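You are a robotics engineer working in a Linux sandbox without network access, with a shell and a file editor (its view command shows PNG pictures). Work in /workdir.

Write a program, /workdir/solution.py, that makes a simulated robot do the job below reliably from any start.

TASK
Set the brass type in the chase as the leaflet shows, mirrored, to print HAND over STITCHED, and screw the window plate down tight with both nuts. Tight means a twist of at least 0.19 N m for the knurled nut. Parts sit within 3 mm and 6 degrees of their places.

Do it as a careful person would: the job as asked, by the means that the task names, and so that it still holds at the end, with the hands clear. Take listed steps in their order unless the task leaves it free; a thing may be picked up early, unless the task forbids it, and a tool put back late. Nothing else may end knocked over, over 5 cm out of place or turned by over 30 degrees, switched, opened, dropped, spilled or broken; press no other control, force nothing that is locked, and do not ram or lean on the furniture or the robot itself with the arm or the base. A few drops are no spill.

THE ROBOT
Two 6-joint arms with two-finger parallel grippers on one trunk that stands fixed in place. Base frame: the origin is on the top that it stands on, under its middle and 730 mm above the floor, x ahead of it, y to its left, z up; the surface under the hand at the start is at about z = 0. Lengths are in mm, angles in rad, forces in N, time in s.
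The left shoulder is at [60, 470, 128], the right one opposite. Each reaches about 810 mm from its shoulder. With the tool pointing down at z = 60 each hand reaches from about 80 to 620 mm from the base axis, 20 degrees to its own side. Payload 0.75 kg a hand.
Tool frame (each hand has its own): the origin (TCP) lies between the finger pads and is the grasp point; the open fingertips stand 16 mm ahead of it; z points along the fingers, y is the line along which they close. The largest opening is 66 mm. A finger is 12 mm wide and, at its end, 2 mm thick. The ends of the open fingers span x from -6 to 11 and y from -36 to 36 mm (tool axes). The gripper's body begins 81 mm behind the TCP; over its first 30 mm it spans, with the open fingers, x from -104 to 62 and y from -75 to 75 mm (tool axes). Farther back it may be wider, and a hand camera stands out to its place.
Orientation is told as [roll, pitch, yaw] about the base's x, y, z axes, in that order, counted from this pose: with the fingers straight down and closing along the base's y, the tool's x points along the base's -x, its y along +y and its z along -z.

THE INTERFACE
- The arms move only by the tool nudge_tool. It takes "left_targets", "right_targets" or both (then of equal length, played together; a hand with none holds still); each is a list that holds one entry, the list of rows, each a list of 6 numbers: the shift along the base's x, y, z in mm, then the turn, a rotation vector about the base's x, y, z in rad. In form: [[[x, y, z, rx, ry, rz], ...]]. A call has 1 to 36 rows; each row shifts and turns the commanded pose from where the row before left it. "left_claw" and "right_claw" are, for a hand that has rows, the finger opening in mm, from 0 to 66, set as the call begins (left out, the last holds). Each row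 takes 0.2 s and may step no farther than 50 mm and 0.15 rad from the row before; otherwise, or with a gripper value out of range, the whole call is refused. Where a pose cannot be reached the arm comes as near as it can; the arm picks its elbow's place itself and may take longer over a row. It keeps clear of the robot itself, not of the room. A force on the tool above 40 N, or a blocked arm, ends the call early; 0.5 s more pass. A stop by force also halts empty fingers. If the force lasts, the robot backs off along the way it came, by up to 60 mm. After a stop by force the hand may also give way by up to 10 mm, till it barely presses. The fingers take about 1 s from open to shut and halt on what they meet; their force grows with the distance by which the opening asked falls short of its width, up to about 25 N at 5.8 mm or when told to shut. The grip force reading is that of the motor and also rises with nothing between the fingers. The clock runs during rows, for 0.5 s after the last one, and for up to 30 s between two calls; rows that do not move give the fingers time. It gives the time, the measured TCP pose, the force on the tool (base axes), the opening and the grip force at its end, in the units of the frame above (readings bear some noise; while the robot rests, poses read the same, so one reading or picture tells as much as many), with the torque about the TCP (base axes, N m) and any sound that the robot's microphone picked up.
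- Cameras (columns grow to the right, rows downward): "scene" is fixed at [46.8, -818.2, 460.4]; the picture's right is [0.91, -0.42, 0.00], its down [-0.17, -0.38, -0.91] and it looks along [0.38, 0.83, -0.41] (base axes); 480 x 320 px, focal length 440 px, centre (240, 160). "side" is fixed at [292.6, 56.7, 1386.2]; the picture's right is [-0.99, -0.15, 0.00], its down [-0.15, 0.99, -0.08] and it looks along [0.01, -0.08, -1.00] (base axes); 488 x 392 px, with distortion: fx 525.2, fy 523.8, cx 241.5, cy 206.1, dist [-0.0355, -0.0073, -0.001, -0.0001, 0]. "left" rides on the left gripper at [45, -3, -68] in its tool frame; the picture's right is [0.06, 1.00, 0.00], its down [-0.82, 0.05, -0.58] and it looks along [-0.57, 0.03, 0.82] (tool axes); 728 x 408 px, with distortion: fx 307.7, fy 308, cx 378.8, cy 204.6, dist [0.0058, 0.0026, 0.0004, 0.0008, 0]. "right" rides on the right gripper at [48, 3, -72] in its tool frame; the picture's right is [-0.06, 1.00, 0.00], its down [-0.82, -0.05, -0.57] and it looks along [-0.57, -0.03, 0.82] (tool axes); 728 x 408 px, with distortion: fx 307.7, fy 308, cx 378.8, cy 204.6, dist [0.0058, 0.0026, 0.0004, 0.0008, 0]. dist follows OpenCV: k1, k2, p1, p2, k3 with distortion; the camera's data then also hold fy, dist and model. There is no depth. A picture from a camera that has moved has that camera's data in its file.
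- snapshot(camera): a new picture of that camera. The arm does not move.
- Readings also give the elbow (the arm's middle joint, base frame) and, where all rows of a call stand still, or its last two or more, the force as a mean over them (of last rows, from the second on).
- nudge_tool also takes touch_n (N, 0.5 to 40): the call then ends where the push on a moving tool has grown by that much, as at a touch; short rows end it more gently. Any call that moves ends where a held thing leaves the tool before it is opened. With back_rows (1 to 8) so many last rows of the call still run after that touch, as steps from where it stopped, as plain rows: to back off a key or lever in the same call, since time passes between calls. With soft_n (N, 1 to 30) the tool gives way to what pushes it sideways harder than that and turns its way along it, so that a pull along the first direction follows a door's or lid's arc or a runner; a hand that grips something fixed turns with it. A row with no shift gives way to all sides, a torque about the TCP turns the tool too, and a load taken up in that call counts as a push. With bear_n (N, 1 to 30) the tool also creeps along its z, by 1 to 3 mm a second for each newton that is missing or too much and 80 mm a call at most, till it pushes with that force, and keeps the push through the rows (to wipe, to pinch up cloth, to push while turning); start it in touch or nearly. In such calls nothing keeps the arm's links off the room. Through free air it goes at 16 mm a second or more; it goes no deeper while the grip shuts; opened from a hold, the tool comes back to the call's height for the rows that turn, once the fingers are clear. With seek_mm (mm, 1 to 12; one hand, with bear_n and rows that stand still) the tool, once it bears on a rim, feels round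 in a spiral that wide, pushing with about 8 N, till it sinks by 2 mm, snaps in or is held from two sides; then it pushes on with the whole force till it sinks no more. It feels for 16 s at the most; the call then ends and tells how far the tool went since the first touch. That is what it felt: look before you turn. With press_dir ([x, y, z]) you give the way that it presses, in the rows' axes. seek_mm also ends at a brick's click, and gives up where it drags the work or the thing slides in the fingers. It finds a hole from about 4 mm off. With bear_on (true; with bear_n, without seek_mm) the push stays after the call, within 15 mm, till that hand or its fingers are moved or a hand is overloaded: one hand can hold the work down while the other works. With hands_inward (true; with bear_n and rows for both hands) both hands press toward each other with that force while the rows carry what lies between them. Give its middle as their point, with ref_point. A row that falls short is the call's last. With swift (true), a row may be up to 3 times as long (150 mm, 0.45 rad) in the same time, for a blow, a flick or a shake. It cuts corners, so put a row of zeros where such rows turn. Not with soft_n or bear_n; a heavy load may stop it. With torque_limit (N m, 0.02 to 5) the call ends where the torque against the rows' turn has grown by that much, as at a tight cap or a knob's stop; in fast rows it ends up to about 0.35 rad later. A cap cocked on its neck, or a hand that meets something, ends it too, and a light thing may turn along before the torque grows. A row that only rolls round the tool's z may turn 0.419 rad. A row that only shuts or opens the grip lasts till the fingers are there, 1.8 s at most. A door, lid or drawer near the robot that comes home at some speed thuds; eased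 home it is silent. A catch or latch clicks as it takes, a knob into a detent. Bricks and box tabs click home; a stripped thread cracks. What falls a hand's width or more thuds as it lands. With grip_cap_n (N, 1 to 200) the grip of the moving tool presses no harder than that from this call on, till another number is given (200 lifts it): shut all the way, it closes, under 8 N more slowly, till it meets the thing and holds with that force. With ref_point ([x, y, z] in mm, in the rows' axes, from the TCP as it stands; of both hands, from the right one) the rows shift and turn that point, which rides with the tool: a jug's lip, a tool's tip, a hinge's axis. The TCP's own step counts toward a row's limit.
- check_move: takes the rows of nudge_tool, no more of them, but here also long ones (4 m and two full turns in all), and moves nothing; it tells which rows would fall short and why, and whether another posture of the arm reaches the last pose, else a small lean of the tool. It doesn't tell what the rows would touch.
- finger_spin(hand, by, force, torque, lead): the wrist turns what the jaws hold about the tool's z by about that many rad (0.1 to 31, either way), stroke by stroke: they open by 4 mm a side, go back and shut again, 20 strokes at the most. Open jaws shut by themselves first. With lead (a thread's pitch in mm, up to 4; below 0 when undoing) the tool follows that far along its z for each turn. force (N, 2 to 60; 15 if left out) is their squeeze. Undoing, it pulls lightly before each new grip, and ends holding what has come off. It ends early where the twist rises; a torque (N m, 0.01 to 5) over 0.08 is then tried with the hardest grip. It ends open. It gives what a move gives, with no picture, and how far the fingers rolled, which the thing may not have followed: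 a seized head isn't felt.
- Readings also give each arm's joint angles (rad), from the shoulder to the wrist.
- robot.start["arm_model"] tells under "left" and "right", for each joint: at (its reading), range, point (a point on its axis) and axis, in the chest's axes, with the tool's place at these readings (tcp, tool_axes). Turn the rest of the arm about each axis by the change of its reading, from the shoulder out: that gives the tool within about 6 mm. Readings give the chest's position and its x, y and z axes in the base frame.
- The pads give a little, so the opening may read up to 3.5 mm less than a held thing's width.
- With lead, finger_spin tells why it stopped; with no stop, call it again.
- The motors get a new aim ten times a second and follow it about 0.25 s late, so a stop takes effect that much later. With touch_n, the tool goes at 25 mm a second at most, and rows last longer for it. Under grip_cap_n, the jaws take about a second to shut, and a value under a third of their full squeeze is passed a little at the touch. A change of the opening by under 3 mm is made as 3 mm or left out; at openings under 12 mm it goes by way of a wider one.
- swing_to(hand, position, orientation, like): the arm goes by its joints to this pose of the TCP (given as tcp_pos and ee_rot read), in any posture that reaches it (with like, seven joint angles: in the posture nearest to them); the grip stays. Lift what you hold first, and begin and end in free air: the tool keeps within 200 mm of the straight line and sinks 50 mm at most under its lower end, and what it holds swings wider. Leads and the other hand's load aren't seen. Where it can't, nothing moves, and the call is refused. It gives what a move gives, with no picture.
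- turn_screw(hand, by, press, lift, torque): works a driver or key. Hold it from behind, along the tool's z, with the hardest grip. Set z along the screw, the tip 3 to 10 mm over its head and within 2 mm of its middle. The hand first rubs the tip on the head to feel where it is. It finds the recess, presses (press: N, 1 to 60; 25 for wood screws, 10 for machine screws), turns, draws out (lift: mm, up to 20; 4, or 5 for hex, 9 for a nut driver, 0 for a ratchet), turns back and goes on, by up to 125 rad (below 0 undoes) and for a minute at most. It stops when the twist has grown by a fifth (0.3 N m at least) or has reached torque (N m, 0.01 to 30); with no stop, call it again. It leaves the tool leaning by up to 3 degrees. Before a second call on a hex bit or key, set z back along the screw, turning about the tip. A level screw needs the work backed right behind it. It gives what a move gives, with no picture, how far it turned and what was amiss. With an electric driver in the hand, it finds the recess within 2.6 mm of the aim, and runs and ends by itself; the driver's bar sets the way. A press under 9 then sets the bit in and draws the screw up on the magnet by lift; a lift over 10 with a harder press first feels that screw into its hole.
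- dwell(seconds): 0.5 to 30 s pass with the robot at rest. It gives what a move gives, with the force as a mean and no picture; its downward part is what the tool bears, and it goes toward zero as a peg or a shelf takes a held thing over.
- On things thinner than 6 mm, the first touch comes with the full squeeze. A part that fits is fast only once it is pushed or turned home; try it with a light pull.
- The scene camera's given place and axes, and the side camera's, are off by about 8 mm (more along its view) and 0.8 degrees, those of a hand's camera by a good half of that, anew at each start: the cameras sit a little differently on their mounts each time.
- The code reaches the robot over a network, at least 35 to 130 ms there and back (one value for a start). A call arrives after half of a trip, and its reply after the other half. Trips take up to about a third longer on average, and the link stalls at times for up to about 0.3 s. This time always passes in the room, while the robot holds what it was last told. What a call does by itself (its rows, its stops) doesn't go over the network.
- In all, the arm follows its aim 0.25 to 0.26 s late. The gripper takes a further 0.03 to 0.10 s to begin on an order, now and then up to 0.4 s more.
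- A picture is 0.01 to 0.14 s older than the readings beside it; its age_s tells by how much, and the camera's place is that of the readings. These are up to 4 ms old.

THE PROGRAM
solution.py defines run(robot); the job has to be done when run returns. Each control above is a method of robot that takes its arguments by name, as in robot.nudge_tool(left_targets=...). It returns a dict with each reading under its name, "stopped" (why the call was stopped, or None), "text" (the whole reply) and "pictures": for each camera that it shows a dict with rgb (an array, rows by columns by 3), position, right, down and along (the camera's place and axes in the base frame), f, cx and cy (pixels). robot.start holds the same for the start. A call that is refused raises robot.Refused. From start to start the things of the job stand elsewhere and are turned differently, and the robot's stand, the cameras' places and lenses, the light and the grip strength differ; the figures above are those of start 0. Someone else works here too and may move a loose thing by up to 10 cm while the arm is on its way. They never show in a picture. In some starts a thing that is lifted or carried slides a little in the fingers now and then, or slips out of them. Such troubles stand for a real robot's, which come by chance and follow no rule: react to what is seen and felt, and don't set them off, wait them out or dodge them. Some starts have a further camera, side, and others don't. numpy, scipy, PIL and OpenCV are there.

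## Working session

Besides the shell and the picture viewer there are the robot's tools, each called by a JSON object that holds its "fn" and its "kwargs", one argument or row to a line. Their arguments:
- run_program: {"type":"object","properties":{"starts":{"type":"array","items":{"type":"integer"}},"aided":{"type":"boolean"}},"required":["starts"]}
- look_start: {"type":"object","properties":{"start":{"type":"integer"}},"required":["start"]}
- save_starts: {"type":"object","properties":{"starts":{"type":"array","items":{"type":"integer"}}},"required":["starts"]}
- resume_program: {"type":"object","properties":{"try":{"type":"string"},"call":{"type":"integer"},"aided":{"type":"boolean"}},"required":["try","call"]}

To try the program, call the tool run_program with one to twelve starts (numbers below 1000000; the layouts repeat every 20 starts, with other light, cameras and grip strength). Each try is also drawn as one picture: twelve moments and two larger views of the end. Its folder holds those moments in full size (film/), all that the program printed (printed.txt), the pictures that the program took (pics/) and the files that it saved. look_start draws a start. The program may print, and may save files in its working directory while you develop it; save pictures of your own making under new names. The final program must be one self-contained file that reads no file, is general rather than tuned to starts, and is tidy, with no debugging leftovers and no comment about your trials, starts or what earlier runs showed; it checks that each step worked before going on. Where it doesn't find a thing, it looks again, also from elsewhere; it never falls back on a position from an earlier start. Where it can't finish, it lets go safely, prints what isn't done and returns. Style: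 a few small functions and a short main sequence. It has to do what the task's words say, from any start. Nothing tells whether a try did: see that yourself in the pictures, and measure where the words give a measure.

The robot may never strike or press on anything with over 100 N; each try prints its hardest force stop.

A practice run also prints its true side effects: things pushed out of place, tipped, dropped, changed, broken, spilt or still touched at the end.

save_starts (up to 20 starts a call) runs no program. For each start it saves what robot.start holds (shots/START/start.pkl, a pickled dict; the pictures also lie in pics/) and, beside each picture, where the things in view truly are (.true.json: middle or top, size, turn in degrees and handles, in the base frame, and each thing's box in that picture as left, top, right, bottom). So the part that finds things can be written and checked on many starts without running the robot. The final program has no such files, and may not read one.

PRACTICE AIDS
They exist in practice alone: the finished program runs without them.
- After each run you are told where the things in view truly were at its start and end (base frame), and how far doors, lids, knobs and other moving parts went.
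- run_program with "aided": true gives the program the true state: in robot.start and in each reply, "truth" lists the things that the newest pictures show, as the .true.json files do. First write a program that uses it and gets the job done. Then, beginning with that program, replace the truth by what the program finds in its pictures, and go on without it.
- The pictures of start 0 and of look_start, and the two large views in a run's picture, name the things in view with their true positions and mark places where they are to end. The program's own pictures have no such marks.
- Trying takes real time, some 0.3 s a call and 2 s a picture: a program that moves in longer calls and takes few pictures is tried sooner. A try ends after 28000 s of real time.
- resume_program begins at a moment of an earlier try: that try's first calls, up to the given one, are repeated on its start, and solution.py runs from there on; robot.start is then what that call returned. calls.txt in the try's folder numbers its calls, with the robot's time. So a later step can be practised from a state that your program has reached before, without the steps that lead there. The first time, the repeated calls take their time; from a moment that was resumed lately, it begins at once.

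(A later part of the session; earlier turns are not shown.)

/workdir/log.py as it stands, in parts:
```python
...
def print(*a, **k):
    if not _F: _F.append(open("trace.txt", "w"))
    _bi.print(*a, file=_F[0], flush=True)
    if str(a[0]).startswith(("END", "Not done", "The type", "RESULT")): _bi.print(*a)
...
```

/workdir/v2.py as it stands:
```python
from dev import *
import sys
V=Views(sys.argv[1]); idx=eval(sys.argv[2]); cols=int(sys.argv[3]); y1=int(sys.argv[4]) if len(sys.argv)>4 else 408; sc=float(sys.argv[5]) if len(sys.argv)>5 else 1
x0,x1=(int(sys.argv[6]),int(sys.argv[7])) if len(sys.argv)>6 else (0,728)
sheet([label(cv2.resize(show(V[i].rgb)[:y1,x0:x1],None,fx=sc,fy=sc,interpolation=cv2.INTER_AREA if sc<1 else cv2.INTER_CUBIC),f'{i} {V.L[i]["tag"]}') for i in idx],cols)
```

{"fn": "run_program", "kwargs": {
  "starts": [64,65,66,67,68,69,70,71,72,73,74,75]
}}

```text
start 64: the program ran to its end; ended at 2046 s after 1675 calls; force stops 0; side effects: none; picture: runs/048_start64/film.png
truly, at the start (base frame, mm): type chase middle [250.0, 46.0, 29.0], turned -90.0 degrees; letter a block middle [254.0, 375.0, 27.0], turned -90.0 degrees; letter c block middle [310.0, 282.0, 27.0], turned -136.0 degrees; letter d block middle [365.0, 225.0, 27.0], turned -54.0 degrees; letter d block middle [321.0, 139.0, 27.0], turned -101.0 degrees; letter e block middle [292.0, 424.0, 9.0], turned -169.0 degrees; letter h block middle [366.0, 277.0, 27.0], turned 24.0 degrees; letter h block middle [187.0, 259.0, 27.0], turned 123.0 degrees; letter i block middle [339.0, 76.0, 27.0], turned -172.0 degrees; letter n block middle [330.0, -146.0, 27.0], turned 17.0 degrees; letter s block middle [314.0, -33.0, 27.0], turned 74.0 degrees; letter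 t block middle [384.0, -213.0, 27.0], turned -138.0 degrees; letter t block middle [363.0, -296.0, 27.0], turned -47.0 degrees; blank spacing block middle [378.0, -7.0, 25.0], turned 22.0 degrees; blank spacing block middle [210.0, -112.0, 25.0], turned 71.0 degrees; lozenge block middle [282.0, -274.0, 27.0], turned 1.0 degrees
truly, at the end (base frame, mm): type chase middle [259.0, 44.0, 29.0], turned -92.0 degrees; letter a block middle [276.0, 35.0, 37.0], turned -92.0 degrees; letter c block middle [241.0, 51.0, 37.0], turned -92.0 degrees; letter d block middle [243.0, 96.0, 37.0], turned -92.0 degrees; letter d block middle [277.0, 65.0, 37.0], turned -92.0 degrees; letter e block middle [242.0, 81.0, 37.0], turned -92.0 degrees; letter h block middle [276.0, 20.0, 37.0], turned 88.0 degrees; letter h block middle [242.0, 66.0, 37.0], turned 88.0 degrees; letter n block middle [277.0, 50.0, 37.0], turned -92.0 degrees; letter s block middle [239.0, -8.0, 37.0], turned -92.0 degrees; letter t block middle [239.0, 6.0, 37.0], turned -92.0 degrees; letter t block middle [241.0, 36.0, 37.0], turned -92.0 degrees; blank spacing block middle [278.0, 95.0, 35.0], turned -92.0 degrees; blank spacing block middle [275.0, -10.0, 35.0], turned -92.0 degrees; lozenge block middle [275.0, 5.0, 37.0], turned -92.0 degrees; lozenge block middle [278.0, 80.0, 37.0], turned 88.0 degrees
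The type is set and both nuts are tight.
END t=2046 calls 1201 views 438 real 3993 cpu 225 mem 336

start 65: the program ran to its end; ended at 1414 s after 1241 calls; force stops 0; side effects: none; picture: runs/048_start65/film.png
truly, at the start (base frame, mm): type chase middle [250.0, 46.0, 29.0], turned -90.0 degrees; letter a block middle [320.0, 343.0, 27.0], turned 20.0 degrees; letter c block middle [276.0, 272.0, 27.0], turned -116.0 degrees; letter d block middle [313.0, 52.0, 27.0], turned 144.0 degrees; letter d block middle [210.0, 245.0, 27.0], turned 139.0 degrees; letter e block middle [270.0, 341.0, 27.0], turned 36.0 degrees; letter h block middle [289.0, 424.0, 9.0], turned -139.0 degrees; letter h block middle [320.0, 264.0, 27.0], turned -68.0 degrees; letter i block middle [343.0, 231.0, 27.0], turned 85.0 degrees; letter n block middle [372.0, 7.0, 27.0], turned 159.0 degrees; letter s block middle [285.0, -171.0, 27.0], turned -90.0 degrees; letter t block middle [287.0, -273.0, 27.0], turned 140.0 degrees; letter t block middle [247.0, -263.0, 27.0], turned -114.0 degrees; blank spacing block middle [317.0, -99.0, 25.0], turned -167.0 degrees; blank spacing block middle [350.0, -142.0, 25.0], turned 65.0 degrees; lozenge block middle [168.0, -326.0, 7.0], turned -106.0 degrees
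truly, at the end (base frame, mm): type chase middle [252.0, 44.0, 29.0], turned -91.0 degrees; letter a block middle [270.0, 35.0, 37.0], turned -91.0 degrees; letter c block middle [234.0, 51.0, 37.0], turned -91.0 degrees; letter d block middle [271.0, 65.0, 37.0], turned -91.0 degrees; letter d block middle [235.0, 95.0, 37.0], turned -91.0 degrees; letter e block middle [235.0, 81.0, 37.0], turned -91.0 degrees; letter h block middle [235.0, 66.0, 37.0], turned -91.0 degrees; letter h block middle [270.0, 20.0, 37.0], turned -91.0 degrees; letter i block middle [234.0, 21.0, 37.0], turned 89.0 degrees; letter n block middle [270.0, 50.0, 37.0], turned 89.0 degrees; letter s block middle [234.0, -9.0, 37.0], turned -91.0 degrees; letter t block middle [234.0, 36.0, 37.0], turned -91.0 degrees; letter t block middle [234.0, 6.0, 37.0], turned -91.0 degrees; blank spacing block middle [270.0, -9.0, 35.0], turned 89.0 degrees; blank spacing block middle [271.0, 95.0, 35.0], turned 89.0 degrees; lozenge block middle [271.0, 80.0, 37.0], turned -91.0 degrees
The type is set and both nuts are tight.
END t=1414 calls 815 views 299 real 2903 cpu 177 mem 323

start 66: the program ran to its end; ended at 1084 s after 922 calls; force stops 0; side effects: none; picture: runs/048_start66/film.png
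truly, at the start (base frame, mm): type chase middle [250.0, 46.0, 29.0], turned -90.0 degrees; letter a block middle [302.0, 390.0, 27.0], turned -23.0 degrees; letter c block middle [219.0, 291.0, 27.0], turned 129.0 degrees; letter d block middle [326.0, 190.0, 27.0], turned 12.0 degrees; letter d block middle [353.0, 79.0, 27.0], turned 91.0 degrees; letter e block middle [208.0, 332.0, 27.0], turned -62.0 degrees; letter h block middle [345.0, 286.0, 27.0], turned 69.0 degrees; letter h block middle [376.0, 35.0, 27.0], turned 135.0 degrees; letter i block middle [259.0, 212.0, 27.0], turned 44.0 degrees; letter n block middle [372.0, -159.0, 27.0], turned 109.0 degrees; letter s block middle [377.0, 115.0, 27.0], turned 135.0 degrees; letter t block middle [357.0, -231.0, 27.0], turned -123.0 degrees; letter t block middle [347.0, -316.0, 12.0], turned -86.0 degrees; blank spacing block middle [377.0, -2.0, 25.0], turned -10.0 degrees; blank spacing block middle [330.0, 118.0, 25.0], turned -133.0 degrees; lozenge block middle [268.0, -182.0, 27.0], turned 63.0 degrees
truly, at the end (base frame, mm): type chase middle [252.0, 53.0, 29.0], turned -91.0 degrees; letter a block middle [269.0, 45.0, 37.0], turned -91.0 degrees; letter c block middle [234.0, 60.0, 37.0], turned -91.0 degrees; letter d block middle [234.0, 105.0, 37.0], turned -91.0 degrees; letter d block middle [270.0, 74.0, 37.0], turned -91.0 degrees; letter e block middle [234.0, 90.0, 37.0], turned -91.0 degrees; letter h block middle [234.0, 75.0, 37.0], turned 89.0 degrees; letter h block middle [269.0, 30.0, 37.0], turned 89.0 degrees; letter i block middle [233.0, 30.0, 37.0], turned 89.0 degrees; letter n block middle [269.0, 60.0, 37.0], turned -91.0 degrees; letter s block middle [233.0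, 0.0, 37.0], turned -91.0 degrees; letter t block middle [233.0, 15.0, 37.0], turned -91.0 degrees; letter t block middle [234.0, 45.0, 37.0], turned -91.0 degrees; blank spacing block middle [269.0, 0.0, 35.0], turned -91.0 degrees; blank spacing block middle [270.0, 104.0, 35.0], turned -91.0 degrees; lozenge block middle [269.0, 15.0, 37.0], turned -91.0 degrees
The type is set and both nuts are tight.
END t=1084 calls 661 views 244 real 2268 cpu 128 mem 319

start 67: the program ran to its end; ended at 1406 s after 1202 calls; force stops 0; side effects: none; picture: runs/048_start67/film.png
truly, at the start (base frame, mm): type chase middle [250.0, 46.0, 29.0], turned -90.0 degrees; letter a block middle [337.0, 268.0, 27.0], turned -32.0 degrees; letter c block middle [337.0, 336.0, 27.0], turned -133.0 degrees; letter d block middle [318.0, 164.0, 27.0], turned -122.0 degrees; letter d block middle [310.0, 210.0, 27.0], turned 37.0 degrees; letter e block middle [359.0, 375.0, 27.0], turned 169.0 degrees; letter h block middle [219.0, 223.0, 27.0], turned -139.0 degrees; letter i block middle [368.0, 230.0, 27.0], turned 9.0 degrees; letter n block middle [376.0, -86.0, 27.0], turned 107.0 degrees; letter s block middle [358.0, -151.0, 27.0], turned 124.0 degrees; letter t block middle [385.0, -226.0, 27.0], turned 28.0 degrees; letter t block middle [199.0, -248.0, 27.0], turned 165.0 degrees; blank spacing block middle [366.0, -29.0, 25.0], turned -20.0 degrees; blank spacing block middle [220.0, -127.0, 25.0], turned 170.0 degrees; lozenge block middle [329.0, -331.0, 9.0], turned -68.0 degrees; lozenge block middle [258.0, -180.0, 27.0], turned 174.0 degrees
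truly, at the end (base frame, mm): type chase middle [251.0, 47.0, 29.0], turned -91.0 degrees; letter a block middle [269.0, 39.0, 37.0], turned -91.0 degrees; letter c block middle [233.0, 55.0, 37.0], turned -91.0 degrees; letter d block middle [269.0, 69.0, 37.0], turned -91.0 degrees; letter d block middle [234.0, 100.0, 37.0], turned -91.0 degrees; letter e block middle [234.0, 85.0, 37.0], turned -91.0 degrees; letter h block middle [233.0, 70.0, 37.0], turned 89.0 degrees; letter h block middle [268.0, 24.0, 37.0], turned -91.0 degrees; letter i block middle [232.0, 25.0, 37.0], turned -91.0 degrees; letter n block middle [269.0, 54.0, 37.0], turned -91.0 degrees; letter s block middle [232.0, -5.0, 37.0], turned -91.0 degrees; letter t block middle [232.0, 40.0, 37.0], turned -91.0 degrees; letter t block middle [232.0, 10.0, 37.0], turned -91.0 degrees; blank spacing block middle [268.0, -6.0, 35.0], turned -91.0 degrees; blank spacing block middle [270.0, 99.0, 35.0], turned 89.0 degrees; lozenge block middle [269.0, 84.0, 37.0], turned 89.0 degrees
The type is set and both nuts are tight.
END t=1406 calls 850 views 309 real 2903 cpu 165 mem 321

start 68: the program ran to its end; ended at 1199 s after 999 calls; force stops 0; side effects: none; picture: runs/048_start68/film.png
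truly, at the start (base frame, mm): type chase middle [243.0, 41.0, 29.0], turned -87.0 degrees; letter a block middle [234.0, 376.0, 27.0], turned -169.0 degrees; letter c block middle [317.0, 304.0, 27.0], turned -95.0 degrees; letter d block middle [345.0, 84.0, 27.0], turned 81.0 degrees; letter d block middle [375.0, 7.0, 27.0], turned 107.0 degrees; letter e block middle [303.0, 345.0, 27.0], turned -157.0 degrees; letter h block middle [226.0, 298.0, 27.0], turned 40.0 degrees; letter h block middle [317.0, 245.0, 27.0], turned -45.0 degrees; letter i block middle [339.0, -89.0, 27.0], turned 174.0 degrees; letter n block middle [368.0, -135.0, 27.0], turned 109.0 degrees; letter s block middle [364.0, -32.0, 27.0], turned 47.0 degrees; letter t block middle [384.0, -200.0, 27.0], turned 5.0 degrees; letter t block middle [377.0, -264.0, 27.0], turned -156.0 degrees; blank spacing block middle [309.0, -18.0, 25.0], turned -96.0 degrees; blank spacing block middle [199.0, -102.0, 25.0], turned 101.0 degrees; lozenge block middle [226.0, -223.0, 27.0], turned -87.0 degrees
truly, at the end (base frame, mm): type chase middle [243.0, 39.0, 29.0], turned -88.0 degrees; letter a block middle [262.0, 31.0, 37.0], turned -88.0 degrees; letter c block middle [225.0, 45.0, 37.0], turned -88.0 degrees; letter d block middle [261.0, 61.0, 37.0], turned -88.0 degrees; letter d block middle [224.0, 90.0, 37.0], turned -88.0 degrees; letter e block middle [224.0, 75.0, 37.0], turned -88.0 degrees; letter h block middle [225.0, 60.0, 37.0], turned -88.0 degrees; letter h block middle [262.0, 16.0, 37.0], turned -88.0 degrees; letter i block middle [226.0, 15.0, 37.0], turned 92.0 degrees; letter n block middle [261.0, 46.0, 37.0], turned 92.0 degrees; letter s block middle [227.0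, -15.0, 37.0], turned -88.0 degrees; letter t block middle [226.0, 30.0, 37.0], turned -88.0 degrees; letter t block middle [226.0, 0.0, 37.0], turned -88.0 degrees; blank spacing block middle [260.0, 91.0, 35.0], turned -88.0 degrees; blank spacing block middle [263.0, -14.0, 35.0], turned 92.0 degrees; lozenge block middle [262.0, 1.0, 37.0], turned 92.0 degrees
The type is set and both nuts are tight.
END t=1199 calls 708 views 273 real 2637 cpu 181 mem 327

start 69: the program ran to its end; ended at 800 s after 753 calls; force stops 0; side effects: none; picture: runs/048_start69/film.png
truly, at the start (base frame, mm): type chase middle [250.0, 46.0, 29.0], turned -90.0 degrees; letter a block middle [326.0, 298.0, 27.0], turned 27.0 degrees; letter c block middle [348.0, 364.0, 27.0], turned -117.0 degrees; letter d block middle [351.0, 98.0, 27.0], turned 53.0 degrees; letter d block middle [313.0, 115.0, 27.0], turned -77.0 degrees; letter e block middle [282.0, 284.0, 27.0], turned -10.0 degrees; letter h block middle [252.0, 280.0, 27.0], turned -10.0 degrees; letter h block middle [350.0, 207.0, 27.0], turned 49.0 degrees; letter i block middle [376.0, 30.0, 27.0], turned -154.0 degrees; letter n block middle [233.0, -98.0, 27.0], turned -54.0 degrees; letter s block middle [185.0, -99.0, 27.0], turned 126.0 degrees; letter t block middle [381.0, -182.0, 27.0], turned 21.0 degrees; letter t block middle [223.0, -207.0, 27.0], turned -69.0 degrees; blank spacing block middle [339.0, -74.0, 25.0], turned 3.0 degrees; blank spacing block middle [187.0, -163.0, 25.0], turned -11.0 degrees; lozenge block middle [284.0, -303.0, 27.0], turned 114.0 degrees
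truly, at the end (base frame, mm): type chase middle [250.0, 45.0, 29.0], turned -90.0 degrees; letter a block middle [268.0, 37.0, 37.0], turned -90.0 degrees; letter c block middle [232.0, 52.0, 37.0], turned -90.0 degrees; letter d block middle [268.0, 67.0, 37.0], turned -90.0 degrees; letter d block middle [232.0, 97.0, 37.0], turned -90.0 degrees; letter e block middle [232.0, 82.0, 37.0], turned -90.0 degrees; letter h block middle [232.0, 67.0, 37.0], turned -90.0 degrees; letter h block middle [268.0, 22.0, 37.0], turned 90.0 degrees; letter i block middle [232.0, 22.0, 37.0], turned 90.0 degrees; letter n block middle [268.0, 52.0, 37.0], turned -90.0 degrees; letter s block middle [232.0, -8.0, 37.0], turned -90.0 degrees; letter t block middle [232.0, 37.0, 37.0], turned -90.0 degrees; letter t block middle [232.0, 7.0, 37.0], turned -90.0 degrees; blank spacing block middle [268.0, -8.0, 35.0], turned -90.0 degrees; blank spacing block middle [268.0, 97.0, 35.0], turned 90.0 degrees; lozenge block middle [268.0, 82.0, 37.0], turned -90.0 degrees
Not done: the nut could not be put in. Still to mount: nut, nut.
END t=800 calls 510 views 182 real 1778 cpu 117 mem 305

start 70: the program ran to its end; ended at 1186 s after 947 calls; force stops 0; side effects: none; picture: runs/048_start70/film.png
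truly, at the start (base frame, mm): type chase middle [250.0, 46.0, 29.0], turned -90.0 degrees; letter a block middle [240.0, 358.0, 27.0], turned -169.0 degrees; letter c block middle [313.0, 367.0, 27.0], turned 93.0 degrees; letter d block middle [349.0, 122.0, 27.0], turned 71.0 degrees; letter d block middle [355.0, -77.0, 27.0], turned 103.0 degrees; letter e block middle [326.0, 281.0, 27.0], turned 11.0 degrees; letter h block middle [365.0, 296.0, 27.0], turned -42.0 degrees; letter h block middle [347.0, 215.0, 27.0], turned 157.0 degrees; letter i block middle [316.0, 84.0, 27.0], turned 128.0 degrees; letter n block middle [231.0, -104.0, 27.0], turned -81.0 degrees; letter s block middle [378.0, -118.0, 27.0], turned 103.0 degrees; letter t block middle [361.0, -279.0, 27.0], turned 14.0 degrees; letter t block middle [341.0, -235.0, 27.0], turned -62.0 degrees; blank spacing block middle [310.0, -91.0, 25.0], turned -164.0 degrees; blank spacing block middle [361.0, -24.0, 25.0], turned -150.0 degrees; lozenge block middle [377.0, -189.0, 27.0], turned 54.0 degrees
truly, at the end (base frame, mm): type chase middle [249.0, 46.0, 29.0], turned -92.0 degrees; letter a block middle [267.0, 37.0, 37.0], turned -92.0 degrees; letter c block middle [231.0, 54.0, 37.0], turned -92.0 degrees; letter d block middle [267.0, 67.0, 37.0], turned -92.0 degrees; letter d block middle [232.0, 98.0, 37.0], turned -92.0 degrees; letter e block middle [232.0, 83.0, 37.0], turned -92.0 degrees; letter h block middle [232.0, 68.0, 37.0], turned -92.0 degrees; letter h block middle [266.0, 22.0, 37.0], turned 88.0 degrees; letter i block middle [230.0, 23.0, 37.0], turned 88.0 degrees; letter n block middle [267.0, 52.0, 37.0], turned 88.0 degrees; letter s block middle [229.0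, -6.0, 37.0], turned -92.0 degrees; letter t block middle [230.0, 38.0, 37.0], turned -92.0 degrees; letter t block middle [230.0, 8.0, 37.0], turned -92.0 degrees; blank spacing block middle [268.0, 97.0, 35.0], turned -92.0 degrees; blank spacing block middle [265.0, -7.0, 35.0], turned 88.0 degrees; lozenge block middle [266.0, 8.0, 37.0], turned 88.0 degrees
The type is set and both nuts are tight.
END t=1186 calls 670 views 260 real 2600 cpu 167 mem 350

start 71: the program ran to its end; ended at 1356 s after 1136 calls; force stops 0; side effects: none; picture: runs/048_start71/film.png
truly, at the start (base frame, mm): type chase middle [250.0, -4.0, 29.0], turned -90.0 degrees; letter a block middle [343.0, 315.0, 27.0], turned -96.0 degrees; letter c block middle [186.0, 313.0, 27.0], turned 134.0 degrees; letter d block middle [360.0, 204.0, 27.0], turned -102.0 degrees; letter d block middle [382.0, 84.0, 27.0], turned 159.0 degrees; letter e block middle [333.0, 377.0, 9.0], turned -9.0 degrees; letter h block middle [331.0, 271.0, 27.0], turned 95.0 degrees; letter h block middle [219.0, 179.0, 27.0], turned -134.0 degrees; letter i block middle [349.0, 124.0, 27.0], turned 123.0 degrees; letter n block middle [368.0, -222.0, 27.0], turned -87.0 degrees; letter s block middle [317.0, -38.0, 27.0], turned 25.0 degrees; letter t block middle [378.0, -288.0, 27.0], turned 37.0 degrees; letter t block middle [325.0, -343.0, 27.0], turned 42.0 degrees; blank spacing block middle [191.0, -214.0, 25.0], turned -137.0 degrees; blank spacing block middle [328.0, -195.0, 25.0], turned -63.0 degrees; lozenge block middle [209.0, -343.0, 27.0], turned 102.0 degrees
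truly, at the end (base frame, mm): type chase middle [253.0, -16.0, 29.0], turned -91.0 degrees; letter a block middle [271.0, -25.0, 37.0], turned -91.0 degrees; letter c block middle [235.0, -9.0, 37.0], turned -91.0 degrees; letter d block middle [235.0, 36.0, 37.0], turned -91.0 degrees; letter d block middle [271.0, 5.0, 37.0], turned -91.0 degrees; letter e block middle [235.0, 21.0, 37.0], turned -91.0 degrees; letter h block middle [235.0, 6.0, 37.0], turned 89.0 degrees; letter h block middle [270.0, -39.0, 37.0], turned -91.0 degrees; letter i block middle [234.0, -39.0, 37.0], turned 89.0 degrees; letter n block middle [271.0, -10.0, 37.0], turned 89.0 degrees; letter s block middle [234.0, -69.0, 37.0], turned -91.0 degrees; letter t block middle [235.0, -24.0, 37.0], turned -91.0 degrees; letter t block middle [234.0, -54.0, 37.0], turned -91.0 degrees; blank spacing block middle [270.0, -69.0, 35.0], turned 89.0 degrees; blank spacing block middle [272.0, 35.0, 35.0], turned 89.0 degrees; lozenge block middle [270.0, -54.0, 37.0], turned 89.0 degrees
The type is set and both nuts are tight.
END t=1356 calls 799 views 284 real 2797 cpu 156 mem 356

start 72: the program ran to its end; ended at 1102 s after 934 calls; force stops 0; side effects: none; picture: runs/048_start72/film.png
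truly, at the start (base frame, mm): type chase middle [303.0, 10.0, 29.0], turned 92.0 degrees; letter a block middle [212.0, 353.0, 27.0], turned -29.0 degrees; letter c block middle [282.0, 392.0, 27.0], turned 107.0 degrees; letter d block middle [185.0, 238.0, 27.0], turned 44.0 degrees; letter d block middle [251.0, 212.0, 27.0], turned 72.0 degrees; letter e block middle [358.0, 358.0, 27.0], turned -20.0 degrees; letter h block middle [370.0, 320.0, 27.0], turned -163.0 degrees; letter h block middle [215.0, 93.0, 27.0], turned 113.0 degrees; letter i block middle [331.0, 185.0, 27.0], turned -12.0 degrees; letter n block middle [379.0, 135.0, 27.0], turned 19.0 degrees; letter s block middle [383.0, -45.0, 27.0], turned -15.0 degrees; letter t block middle [243.0, -251.0, 27.0], turned -127.0 degrees; letter t block middle [287.0, -233.0, 27.0], turned -93.0 degrees; blank spacing block middle [238.0, 15.0, 25.0], turned -173.0 degrees; blank spacing block middle [223.0, -53.0, 25.0], turned -55.0 degrees; lozenge block middle [235.0, -338.0, 7.0], turned 80.0 degrees
truly, at the end (base frame, mm): type chase middle [282.0, 7.0, 29.0], turned 88.0 degrees; letter a block middle [264.0, 16.0, 37.0], turned 88.0 degrees; letter c block middle [299.0, -1.0, 37.0], turned 88.0 degrees; letter d block middle [185.0, 238.0, 27.0], turned 44.0 degrees; letter d block middle [263.0, -14.0, 37.0], turned 88.0 degrees; letter e block middle [358.0, 358.0, 27.0], turned -20.0 degrees; letter h block middle [265.0, 31.0, 37.0], turned -92.0 degrees; letter h block middle [318.0, -147.0, 24.0], turned -150.0 degrees; letter i block middle [301.0, 30.0, 37.0], turned 88.0 degrees; letter n block middle [264.0, 1.0, 37.0], turned 88.0 degrees; letter s block middle [302.0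, 59.0, 37.0], turned 88.0 degrees; letter t block middle [300.0, 15.0, 37.0], turned 88.0 degrees; letter t block middle [301.0, 45.0, 37.0], turned 88.0 degrees; blank spacing block middle [265.0, 61.0, 35.0], turned -92.0 degrees; blank spacing block middle [262.0, -44.0, 35.0], turned 87.0 degrees; lozenge block middle [263.0, -29.0, 37.0], turned 88.0 degrees
Not done: the H block was not found within reach. Still to mount: H block, E block, D block, plate, nut, nut.
END t=1102 calls 566 views 262 real 2195 cpu 219 mem 332

start 73: the program ran to its end; ended at 1496 s after 1302 calls; force stops 0; side effects: none; picture: runs/048_start73/film.png
truly, at the start (base frame, mm): type chase middle [254.0, 57.0, 29.0], turned -91.0 degrees; letter a block middle [376.0, 393.0, 27.0], turned 146.0 degrees; letter c block middle [331.0, 389.0, 27.0], turned 107.0 degrees; letter d block middle [377.0, 230.0, 27.0], turned 49.0 degrees; letter d block middle [356.0, 44.0, 27.0], turned 23.0 degrees; letter e block middle [275.0, 398.0, 27.0], turned 55.0 degrees; letter h block middle [359.0, 290.0, 27.0], turned -165.0 degrees; letter h block middle [261.0, 215.0, 27.0], turned 17.0 degrees; letter i block middle [204.0, 210.0, 27.0], turned -124.0 degrees; letter n block middle [387.0, -53.0, 27.0], turned -18.0 degrees; letter s block middle [242.0, -155.0, 27.0], turned 174.0 degrees; letter t block middle [361.0, -220.0, 27.0], turned 11.0 degrees; letter t block middle [323.0, -310.0, 7.0], turned 17.0 degrees; blank spacing block middle [374.0, -161.0, 25.0], turned 73.0 degrees; blank spacing block middle [371.0, 99.0, 25.0], turned 69.0 degrees; lozenge block middle [225.0, -288.0, 27.0], turned 154.0 degrees
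truly, at the end (base frame, mm): type chase middle [256.0, 52.0, 29.0], turned -94.0 degrees; letter a block middle [274.0, 43.0, 37.0], turned -94.0 degrees; letter c block middle [239.0, 61.0, 37.0], turned -94.0 degrees; letter d block middle [242.0, 106.0, 37.0], turned -94.0 degrees; letter d block middle [276.0, 73.0, 37.0], turned -94.0 degrees; letter e block middle [241.0, 90.0, 37.0], turned -94.0 degrees; letter h block middle [240.0, 75.0, 37.0], turned 86.0 degrees; letter h block middle [273.0, 28.0, 37.0], turned -94.0 degrees; letter i block middle [237.0, 31.0, 37.0], turned 86.0 degrees; letter n block middle [275.0, 58.0, 37.0], turned 86.0 degrees; letter s block middle [235.0, 1.0, 37.0], turned -94.0 degrees; letter t block middle [236.0, 16.0, 37.0], turned -94.0 degrees; letter t block middle [238.0, 46.0, 37.0], turned -94.0 degrees; blank spacing block middle [278.0, 104.0, 35.0], turned 86.0 degrees; blank spacing block middle [270.0, -1.0, 35.0], turned 86.0 degrees; lozenge block middle [272.0, 14.0, 37.0], turned 86.0 degrees
The type is set and both nuts are tight.
END t=1496 calls 917 views 326 real 3060 cpu 178 mem 324

start 74: the program ran to its end; ended at 1270 s after 1076 calls; force stops 0; side effects: none; picture: runs/048_start74/film.png
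truly, at the start (base frame, mm): type chase middle [341.0, 45.0, 29.0], turned -91.0 degrees; letter a block middle [413.0, 325.0, 27.0], turned 25.0 degrees; letter c block middle [416.0, 365.0, 27.0], turned 1.0 degrees; letter d block middle [442.0, 223.0, 27.0], turned -167.0 degrees; letter d block middle [338.0, 229.0, 27.0], turned -31.0 degrees; letter e block middle [369.0, 360.0, 27.0], turned -26.0 degrees; letter h block middle [377.0, 412.0, 7.0], turned 87.0 degrees; letter h block middle [421.0, 258.0, 27.0], turned 79.0 degrees; letter i block middle [447.0, 150.0, 27.0], turned 88.0 degrees; letter n block middle [404.0, -117.0, 27.0], turned -95.0 degrees; letter s block middle [462.0, -81.0, 27.0], turned -57.0 degrees; letter t block middle [438.0, -211.0, 27.0], turned -121.0 degrees; letter t block middle [430.0, -270.0, 27.0], turned 77.0 degrees; blank spacing block middle [406.0, -171.0, 25.0], turned -1.0 degrees; blank spacing block middle [451.0, 30.0, 25.0], turned 91.0 degrees; lozenge block middle [367.0, -179.0, 27.0], turned -34.0 degrees
truly, at the end (base frame, mm): type chase middle [347.0, 40.0, 29.0], turned -94.0 degrees; letter a block middle [364.0, 31.0, 37.0], turned -94.0 degrees; letter c block middle [329.0, 49.0, 37.0], turned -94.0 degrees; letter d block middle [366.0, 61.0, 37.0], turned -94.0 degrees; letter d block middle [332.0, 94.0, 37.0], turned -94.0 degrees; letter e block middle [331.0, 79.0, 37.0], turned -94.0 degrees; letter h block middle [330.0, 64.0, 37.0], turned 86.0 degrees; letter h block middle [363.0, 16.0, 37.0], turned 86.0 degrees; letter i block middle [327.0, 19.0, 37.0], turned 86.0 degrees; letter n block middle [365.0, 46.0, 37.0], turned -94.0 degrees; letter s block middle [325.0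, -11.0, 37.0], turned -94.0 degrees; letter t block middle [326.0, 4.0, 37.0], turned -94.0 degrees; letter t block middle [328.0, 34.0, 37.0], turned -94.0 degrees; blank spacing block middle [361.0, -13.0, 35.0], turned -94.0 degrees; blank spacing block middle [368.0, 91.0, 35.0], turned -94.0 degrees; lozenge block middle [362.0, 1.0, 37.0], turned -94.0 degrees
The type is set and both nuts are tight.
END t=1270 calls 756 views 306 real 2660 cpu 149 mem 318

start 75: the program ran to its end; ended at 1019 s after 860 calls; force stops 0; side effects: none; picture: runs/048_start75/film.png
truly, at the start (base frame, mm): type chase middle [335.0, 6.0, 29.0], turned 91.0 degrees; letter a block middle [405.0, 261.0, 27.0], turned -91.0 degrees; letter c block middle [350.0, 247.0, 27.0], turned 64.0 degrees; letter d block middle [382.0, 169.0, 27.0], turned 94.0 degrees; letter d block middle [418.0, 141.0, 27.0], turned -9.0 degrees; letter e block middle [272.0, 384.0, 7.0], turned 156.0 degrees; letter h block middle [478.0, 227.0, 27.0], turned 120.0 degrees; letter h block middle [482.0, 93.0, 27.0], turned -149.0 degrees; letter i block middle [430.0, 40.0, 27.0], turned 22.0 degrees; letter n block middle [413.0, -24.0, 27.0], turned -20.0 degrees; letter s block middle [444.0, -219.0, 27.0], turned -108.0 degrees; letter t block middle [314.0, -238.0, 27.0], turned 151.0 degrees; letter t block middle [441.0, -261.0, 27.0], turned 9.0 degrees; blank spacing block middle [430.0, -161.0, 25.0], turned 76.0 degrees; blank spacing block middle [468.0, -24.0, 25.0], turned -151.0 degrees; lozenge block middle [426.0, -313.0, 27.0], turned 130.0 degrees
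truly, at the end (base frame, mm): type chase middle [332.0, 5.0, 29.0], turned 89.0 degrees; letter a block middle [314.0, 14.0, 37.0], turned 89.0 degrees; letter c block middle [349.0, -2.0, 37.0], turned 89.0 degrees; letter d block middle [313.0, -16.0, 37.0], turned 89.0 degrees; letter d block middle [348.0, -47.0, 37.0], turned 88.0 degrees; letter e block middle [349.0, -32.0, 37.0], turned 89.0 degrees; letter h block middle [349.0, -17.0, 37.0], turned -91.0 degrees; letter h block middle [314.0, 28.0, 37.0], turned -91.0 degrees; letter i block middle [350.0, 28.0, 37.0], turned 89.0 degrees; letter n block middle [313.0, -1.0, 37.0], turned 89.0 degrees; letter s block middle [351.0, 57.0, 37.0], turned 89.0 degrees; letter t block middle [350.0, 13.0, 37.0], turned 89.0 degrees; letter t block middle [350.0, 43.0, 37.0], turned 89.0 degrees; blank spacing block middle [312.0, -47.0, 35.0], turned 88.0 degrees; blank spacing block middle [315.0, 58.0, 35.0], turned -91.0 degrees; lozenge block middle [313.0, -31.0, 37.0], turned -91.0 degrees
The type is set and both nuts are tight.
END t=1019 calls 627 views 224 real 2198 cpu 124 mem 348
```

```bash
cd /workdir; awk '/^== plate/{p=1} p' runs/048_start69/trace.txt | cut -c1-190 | head -70; echo; echo '#### 72'; awk '/^== H 13/{p=1} p' runs/048_start72/trace.txt | cut -c1-150 | head -70
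```

```text
== plate 16  t=599 view 168 real 1468 cpu 98
  sight v168 plate [155  55  31  89] 0.81 -> plate [156  51  30  89] 0.84
  pick left skew 0.0 cost 3.40 direct 1 lean None op 66 x [-0.1 -9.3 -3.6] z [-0.2 -3.6  9.3]
   held v171 op 57.4 off [ 0.8  0.7  1.8 -5.  -0.5 -1.8]
    v172 [-4.4  1.2 40.1  0.1 -0.3 -0.1] q 0.21 0.83/310 C [254.2  48.8  31.4 -90.7] F [ 1 -2  1]
    v173 [ -2.4   4.4  22.4 -11.7  -0.5   0.1] q 0.54 0.64/256 C [253.8  48.8  31.1 -90.8] F [-3  6 -1]
    v174 [-3.6  2.  24.  -9.6 -1.1  0.1] q 0.49 0.76/310 C [253.8  48.8  31.1 -90.7] F [ 5 -9 -2]
    v175 [-0.1  0.2  8.  -0.7 -1.1  0.3] q 0.38 0.78/296 C [254.3  48.2  32.3 -90.7] F [ 0 -3 19]
    v176 [ 0.4  0.1  8.   0.3 -0.8  0.2] q 0.41 0.77/290 C [254.4  48.1  32.2 -90.8] F [  1 -10   2]
    v177 [-0.5  0.1  8.4  0.3 -0.7  0.1] q 0.42 0.77/290 C [254.5  48.1  32.1 -90.8] F [ 1 -7  2]
    v178 [ -1.7   2.5  22.6 -10.3  -2.2  -0.1] q 0.50 0.80/328 C [254.2  48.9  31.9 -90.8] F [-4  8 -2]
    v179 [-1.2  0.5  9.3 -0.7  0.   0.4] q 0.20 0.80/298 C [254.4  47.9  32.4 -90.7] F [ 2 -6  2]
    v180 [ 0.4  0.3  9.8 -0.4  0.9 -0.2] q 0.31 0.84/313 C [254.3  48.   32.6 -90.7] F [ 2 -9  3]
    v181 None q 0.00 0.88/456 C [254.2  49.5  33.3 -90.3] F [-4 11 -2]
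   IN PLACE True [-0.1 -0.2  0.2  0.1 -0.2 -0. ] q 0.53/192
== nut 17  t=656 view 182 real 1618 cpu 105
   TROUBLE it found no way there; nothing moved
   TEXT 659.7 None ['left hand out of reach, approached as far as the arm can: row 5 (row 5: joint 5 at its end (1 is at the shoulder); short by 22.0 mm and 0.0 rad)']
   TROUBLE it found no way there; nothing moved
   TEXT 664.7 None ['left hand out of reach, approached as far as the arm can: row 5 (row 5: joint 5 at its end (1 is at the shoulder); short by 22.0 mm and 0.0 rad)']
   TROUBLE it found no way there; nothing moved
   TEXT 669.6 None ['left hand out of reach, approached as far as the arm can: row 5 (row 5: joint 5 at its end (1 is at the shoulder); short by 22.0 mm and 0.0 rad)']
   TEXT 672.8 None ['left hand out of reach, approached as far as the arm can: row 2 (row 2: joint 5 at its end (1 is at the shoulder); short by 6.0 mm and 0.0 rad)']
   TROUBLE it found no way there; nothing moved
   TEXT 675.2 None ['left hand out of reach, approached as far as the arm can: row 5 (row 5: joint 5 at its end (1 is at the shoulder); short by 16.0 mm and 0.0 rad)']
   TROUBLE it found no way there; nothing moved
   TEXT 680.2 None ['left hand out of reach, approached as far as the arm can: row 5 (row 5: joint 5 at its end (1 is at the shoulder); short by 21.0 mm and 0.0 rad)']
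   TEXT 683.3 None ['left hand out of reach, approached as far as the arm can: row 2 (row 2: joint 5 at its end (1 is at the shoulder); short by 8.0 mm and 0.0 rad)']
   TROUBLE it found no way there; nothing moved
   TEXT 685.7 None ['left hand out of reach, approached as far as the arm can: row 5 (row 5: joint 5 at its end (1 is at the shoulder); short by 16.0 mm and 0.0 rad)']
   TEXT 688.7 None ['left hand out of reach, approached as far as the arm can: row 2 (row 2: joint 5 at its end (1 is at the shoulder); short by 6.0 mm and 0.0 rad)']
   TROUBLE it found no way there; nothing moved
   TEXT 691.1 None ['left hand out of reach, approached as far as the arm can: row 5 (row 5: joint 5 at its end (1 is at the shoulder); short by 15.0 mm and 0.0 rad)']
   TEXT 694.0 None ['left hand out of reach, approached as far as the arm can: row 1 (row 1: joint 5 at its end (1 is at the shoulder); short by 4.0 mm and 0.017 rad)']
   TROUBLE it found no way there; nothing moved
   TEXT 696.4 None ['left hand out of reach, approached as far as the arm can: row 5 (row 5: joint 5 at its end (1 is at the shoulder); short by 11.0 mm and 0.0 rad)']
   TEXT 699.3 None ['left hand out of reach, approached as far as the arm can: row 1 (row 1: joint 5 at its end (1 is at the shoulder); short by 4.0 mm and 0.017 rad)']
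   TROUBLE it found no way there; nothing moved
   TEXT 701.8 None ['left hand out of reach, approached as far as the arm can: row 5 (row 5: joint 5 at its end (1 is at the shoulder); short by 15.0 mm and 0.0 rad)']
   TEXT 704.7 None ['left hand out of reach, approached as far as the arm can: row 1 (row 1: joint 5 at its end (1 is at the shoulder); short by 3.0 mm and 0.017 rad)']
   TROUBLE it found no way there; nothing moved
   TEXT 707.2 None ['left hand out of reach, approached as far as the arm can: row 5 (row 5: joint 5 at its end (1 is at the shoulder); short by 17.0 mm and 0.0 rad)']
   TEXT 710.0 None ['left hand out of reach, approached as far as the arm can: row 1 (row 1: joint 5 at its end (1 is at the shoulder); short by 4.0 mm and 0.017 rad)']
   TROUBLE it found no way there; nothing moved
   TEXT 712.5 None ['left hand out of reach, approached as far as the arm can: row 5 (row 5: joint 5 at its end (1 is at the shoulder); short by 15.0 mm and 0.0 rad)']
   TEXT 715.3 None ['left hand out of reach, approached as far as the arm can: row 1 (row 1: joint 5 at its end (1 is at the shoulder); short by 3.0 mm and 0.017 rad)']
   TROUBLE it found no way there; nothing moved
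   TEXT 717.8 None ['left hand out of reach, approached as far as the arm can: row 5 (row 5: joint 5 at its end (1 is at the shoulder); short by 17.0 mm and 0.0 rad)']
   TEXT 720.6 None ['left hand out of reach, approached as far as the arm can: row 1 (row 1: joint 5 at its end (1 is at the shoulder); short by 3.0 mm and 0.017 rad)']
   TROUBLE it found no way there; nothing moved
   TEXT 723.1 None ['left hand out of reach, approached as far as the arm can: row 5 (row 5: joint 5 at its end (1 is at the shoulder); short by 11.0 mm and 0.0 rad)']
   TEXT 726.0 None ['left hand out of reach, approached as far as the arm can: row 1 (row 1: joint 5 at its end (1 is at the shoulder); short by 5.0 mm and 0.017 rad)']
   TROUBLE it found no way there; nothing moved
   TEXT 728.4 None ['left hand out of reach, approached as far as the arm can: row 5 (row 5: joint 5 at its end (1 is at the shoulder); short by 16.0 mm and 0.0 rad)']
   TEXT 731.2 None ['left hand out of reach, approached as far as the arm can: row 1 (row 1: joint 5 at its end (1 is at the shoulder); short by 5.0 mm and 0.017 rad)']
   TROUBLE it found no way there; nothing moved
   TEXT 733.7 None ['left hand out of reach, approached as far as the arm can: row 5 (row 5: joint 5 at its end (1 is at the shoulder); short by 15.0 mm and 0.0 rad)']
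   TEXT 736.6 None ['left hand out of reach, approached as far as the arm can: row 1 (row 1: joint 5 at its end (1 is at the shoulder); short by 4.0 mm and 0.017 rad)']
   TROUBLE it found no way there; nothing moved
   TEXT 739.0 None ['left hand out of reach, approached as far as the arm can: row 5 (row 5: joint 5 at its end (1 is at the shoulder); short by 17.0 mm and 0.0 rad)']
   TEXT 741.8 None ['left hand out of reach, approached as far as the arm can: row 1 (row 1: joint 5 at its end (1 is at the shoulder); short by 4.0 mm and 0.017 rad)']
   TROUBLE it found no way there; nothing moved
   TEXT 744.3 None ['left hand out of reach, approached as far as the arm can: row 5 (row 5: joint 5 at its end (1 is at the shoulder); short by 16.0 mm and 0.0 rad)']
   TEXT 747.1 None ['left hand out of reach, approached as far as the arm can: row 1 (row 1: joint 5 at its end (1 is at the shoulder); short by 6.0 mm and 0.017 rad)']
   TROUBLE it found no way there; nothing moved
   TEXT 749.6 None ['left hand out of reach, approached as far as the arm can: row 5 (row 5: joint 5 at its end (1 is at the shoulder); short by 17.0 mm and 0.0 rad)']
   TEXT 752.5 None ['left hand out of reach, approached as far as the arm can: row 1 (row 1: joint 5 at its end (1 is at the shoulder); short by 5.0 mm and 0.017 rad)']
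   TROUBLE it found no way there; nothing moved
   TEXT 754.9 None ['left hand out of reach, approached as far as the arm can: row 5 (row 5: joint 5 at its end (1 is at the shoulder); short by 14.0 mm and 0.0 rad)']
   TEXT 757.8 None ['left hand out of reach, approached as far as the arm can: row 1 (row 1: joint 5 at its end (1 is at the shoulder); short by 6.0 mm and 0.017 rad)']

#### 72
== H 13  t=895 view 215 real 1870 cpu 154
  SEARCH ['H', '?'] near [303.4  -6.1  21. ] view 215
  sight v219 ?~-0.2 [160 -23   6  94] 0.77 -> None
  sight v220 ?~-0.2 [ 342 -141    9   27] 0.77 -> None
  SEARCH ['H', '?'] near [ 342.1 -140.6    8.5] view 221
  sight v236 ?~-0.2 [148 -16  12 -87] 0.77 -> None
  sight v237 ?~-0.2 [ 342 -138   12   24] 0.73 -> None
  sight v238 ?~-1.0 [161 143   3  90] 0.69 -> None
  SEARCH ['H', '?'] near [160.9 143.2   2.7] view 239
  sight v259 _~-0.2 [176 136   1  89] 0.93 -> _~-0.2 [177 135   9  90] 0.62
  sight v260 _~-0.2 [177 135   9  90] 0.62 -> None
  sight v261 ?~-0.2 [142 -29  15 -93] 0.70 -> None
Not done: the H block was not found within reach. Still to mount: H block, E block, D block, plate, nut, nut.
   TROUBLE None
END t=1102 calls 566 views 262 real 2195 cpu 219 mem 332
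```

```bash
cd /workdir && grep -n "^==\|TROUBLE\|ASIDE\|SEARCH\|NO GRIP" runs/048_start72/trace.txt | cut -c1-150 | head -60; awk '/^== H 2/{p=1} /^== A 3/{p=0} p' runs/048_start72/trace.txt | cut -c1-150 | head -40; grep -n "65[0-9]\.\|66[0-9]\." runs/048_start69/calls.txt | cut -c1-420 | head -14; cat > /tmp/c.py <<'E'
from dev import *
R=pickle.load(open('runs/048_start69/reads.pkl','rb'))
for r in R:
    if 648<r[0]<676: print(round(r[0],1),r[1],r[2].round(2),r[3].round(2),r[8])
st=pickle.load(open(glob.glob('shots/*/start.pkl')[0],'rb'))
print(st['arm_model']['left']['range'])
S=pickle.load(open('runs/048_start69/states.pkl','rb'))
for name,pose,q in S[-2]['things']: print(name,pose[:3,3].round(),pose[:3,2].round(2),q)
E
./py /tmp/c.py
```

```text
22:== _ 0  t=37 view 20 real 188 cpu 32
31:== * 1  t=98 view 28 real 281 cpu 37
40:== H 2  t=127 view 36 real 336 cpu 42
43:   TROUBLE stopped in row 5 (right hand): the held thing left the tool; the commanded pose is now the measured one
54:== A 3  t=208 view 54 real 545 cpu 57
63:== N 4  t=239 view 62 real 629 cpu 59
74:== D 5  t=292 view 76 real 740 cpu 65
84:== * 6  t=320 view 85 real 823 cpu 69
89:   TROUBLE stopped in row 1 (left hand): the held thing left the tool; the commanded pose is now the measured one
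96:  ASIDE v103 ?~-0.2 [ 320  240   24 -118] 1.00
100:  ASIDE v109 _ [ 240 -100   25   59] 1.00
105:   TROUBLE stopped in row 23 (left hand): the arm was blocked (hand on something outside); the commanded pose is now the measured one
106:  ASIDE v116 ? [ 300 -140   25   29] 1.00
121:== _ 7  t=568 view 130 real 1306 cpu 114
130:== S 8  t=608 view 139 real 1369 cpu 120
133:  SEARCH ['S', '?'] near [ 253.7 -245.     6.9] view 141
137:  ASIDE v153 S [200 -80  25  30] 1.00
147:== T 9  t=701 view 163 real 1524 cpu 137
150:   TROUBLE stopped in row 5 (right hand): the held thing left the tool; the commanded pose is now the measured one
159:== I 10  t=767 view 179 real 1628 cpu 143
169:== T 11  t=809 view 191 real 1692 cpu 147
178:== C 12  t=844 view 200 real 1757 cpu 150
192:== H 13  t=895 view 215 real 1870 cpu 154
193:  SEARCH ['H', '?'] near [303.4  -6.1  21. ] view 215
196:  SEARCH ['H', '?'] near [ 342.1 -140.6    8.5] view 221
200:  SEARCH ['H', '?'] near [160.9 143.2   2.7] view 239
205:   TROUBLE None
== H 2  t=127 view 36 real 336 cpu 42
  sight v36 H [215 102  25 -66] 0.88 -> H [216 101  22 -66] 0.94
  pick right skew 0.0 cost 0.53 direct 1 lean None op 23 x [-4.1  8.9  1.8] z [ 0.3 -1.8  9.8]
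   TROUBLE stopped in row 5 (right hand): the held thing left the tool; the commanded pose is now the measured one
  sight v43 H [212  95  25 113] 0.00 -> ?~-0.2 [250 111  22 139] 0.90
  sight v44 ?~-0.2 [250 111  22 139] 0.90 -> None
  sight v45 H [ 369  332   26 -164] 0.93 -> H [ 371  327   24 -163] 0.94
  pick left skew 0.0 cost 0.22 direct 1 lean None op 28 x [9.6 2.9 0.1] z [ 0.1 -0.4 10. ]
   held v49 op 12.9 off [ 0.5  0.1 -0.3 -0.4  0.1 -0. ]
    v50 [-6.8 -2.7 41.2 -6.3  1.  -0.5] q 0.80 0.77/210 C [310.2  19.8  27.2  92.8] F [ 0 -1  1]
    v51 [-4.8 -4.5 10.3 -6.7 -0.1  0.1] q 0.91 0.78/212 C [309.8  18.6  27.5  92.6] F [ 1 -1  2]
    v52 [ 0.5 -0.1 -0.6 -0.5  0.3  0.4] q 0.95 0.77/193 C [308.8  18.4  26.7  92.4] F [-4  6  0]
    v53 None q 0.00 0.82/363 C [309.6  21.1  26.9  92.5] F [ 0  0 -3]
   IN PLACE True [ 0.4 -0.2 -0.1 -0.1 -0.4  0.6] q 0.84/134
562:562 651.2 s nudge_tool
563:563 651.3 s snapshot
564:564 652.4 s nudge_tool
565:565 654.4 s nudge_tool
566:566 656.2 s nudge_tool
567:567 656.3 s snapshot
568:568 656.8 s check_move
569:569 658.0 s nudge_tool
570:570 659.7 s nudge_tool
571:571 660.5 s swing_to
572:572 661.3 s swing_to
573:573 661.8 s check_move
574:574 663.0 s nudge_tool
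575:575 664.7 s nudge_tool
651.2 left [ 1.2   0.81  0.96 -0.12  1.79 -0.4 ] [ 1.19  0.77  0.96 -0.12  1.78 -0.4 ] push
652.4 left [ 1.2   0.81  0.96 -0.12  1.79 -0.4 ] [ 1.2   0.8   0.96 -0.11  1.79 -0.4 ] relax
654.4 left [ 1.2   0.81  0.96 -0.12  1.79 -0.4 ] [ 1.2   0.8   0.96 -0.11  1.79 -0.4 ] grip
656.2 left [ 1.21  0.92  0.59 -0.12  2.05 -0.43] [ 1.21  0.92  0.57 -0.13  2.06 -0.42] push
658.0 left [ 1.21  0.92  0.46 -0.14  2.19 -0.45] [ 1.21  1.    0.21 -0.15  2.31 -0.48] push
659.7 left [ 1.21  0.92  0.46 -0.14  2.19 -0.45] [ 1.22  0.97  0.2  -0.16  2.34 -0.48] regain
660.5 left [ 1.21  0.93  0.45 -0.14  2.19 -0.46] [ 1.22  0.97  0.2  -0.16  2.34 -0.48] send
661.3 left [ 1.21  0.93  0.45 -0.14  2.19 -0.46] [ 1.21  0.9   0.45 -0.14  2.19 -0.45] regain
663.0 left [ 1.21  0.93  0.45 -0.14  2.21 -0.45] [ 1.21  1.    0.21 -0.16  2.33 -0.49] push
664.7 left [ 1.21  0.92  0.45 -0.14  2.2  -0.46] [ 1.21  0.97  0.2  -0.16  2.36 -0.5 ] regain
665.5 left [ 1.21  0.92  0.46 -0.14  2.2  -0.45] [ 1.21  0.97  0.2  -0.16  2.36 -0.5 ] send
666.3 left [ 1.21  0.92  0.46 -0.13  2.19 -0.45] [ 1.21  0.9   0.44 -0.14  2.2  -0.46] regain
668.0 left [ 1.21  0.91  0.49 -0.13  2.19 -0.45] [ 1.21  1.    0.21 -0.16  2.34 -0.48] push
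669.6 left [ 1.21  0.91  0.49 -0.13  2.19 -0.45] [ 1.21  0.97  0.2  -0.16  2.37 -0.49] regain
670.5 left [ 1.21  0.91  0.48 -0.13  2.19 -0.45] [ 1.21  0.97  0.2  -0.16  2.37 -0.49] send
671.2 left [ 1.21  0.91  0.49 -0.13  2.19 -0.45] [ 1.21  0.89  0.48 -0.13  2.19 -0.45] regain
672.8 left [ 1.21  0.91  0.49 -0.13  2.19 -0.45] [ 1.21  1.    0.21 -0.16  2.35 -0.49] push
673.6 left [ 1.21  0.91  0.49 -0.13  2.19 -0.45] [ 1.21  1.    0.21 -0.16  2.35 -0.49] send
675.2 left [ 1.21  0.91  0.49 -0.13  2.2  -0.45] [ 1.21  1.    0.2  -0.16  2.36 -0.49] regain
[[-3.05433, 3.05433], [-1.81514, 1.22173], [0.0, 0.0], [0.03491, 3.10669], [-3.05433, 3.05433], [-1.8326, 2.19911], [-3.05433, 3.05433]]
nut [ 134. -184.   20.] [-0.07  0.1   0.99] 0.9972619047619048
nut [123.  35.  20.] [-0.05 -0.04  1.  ] 0.9006552706552707
```

```bash
cd /workdir && ./py v2.py 048_start72 "218,220,237,225,245,255" 3 408 0.7
```

```text
(no output)
```

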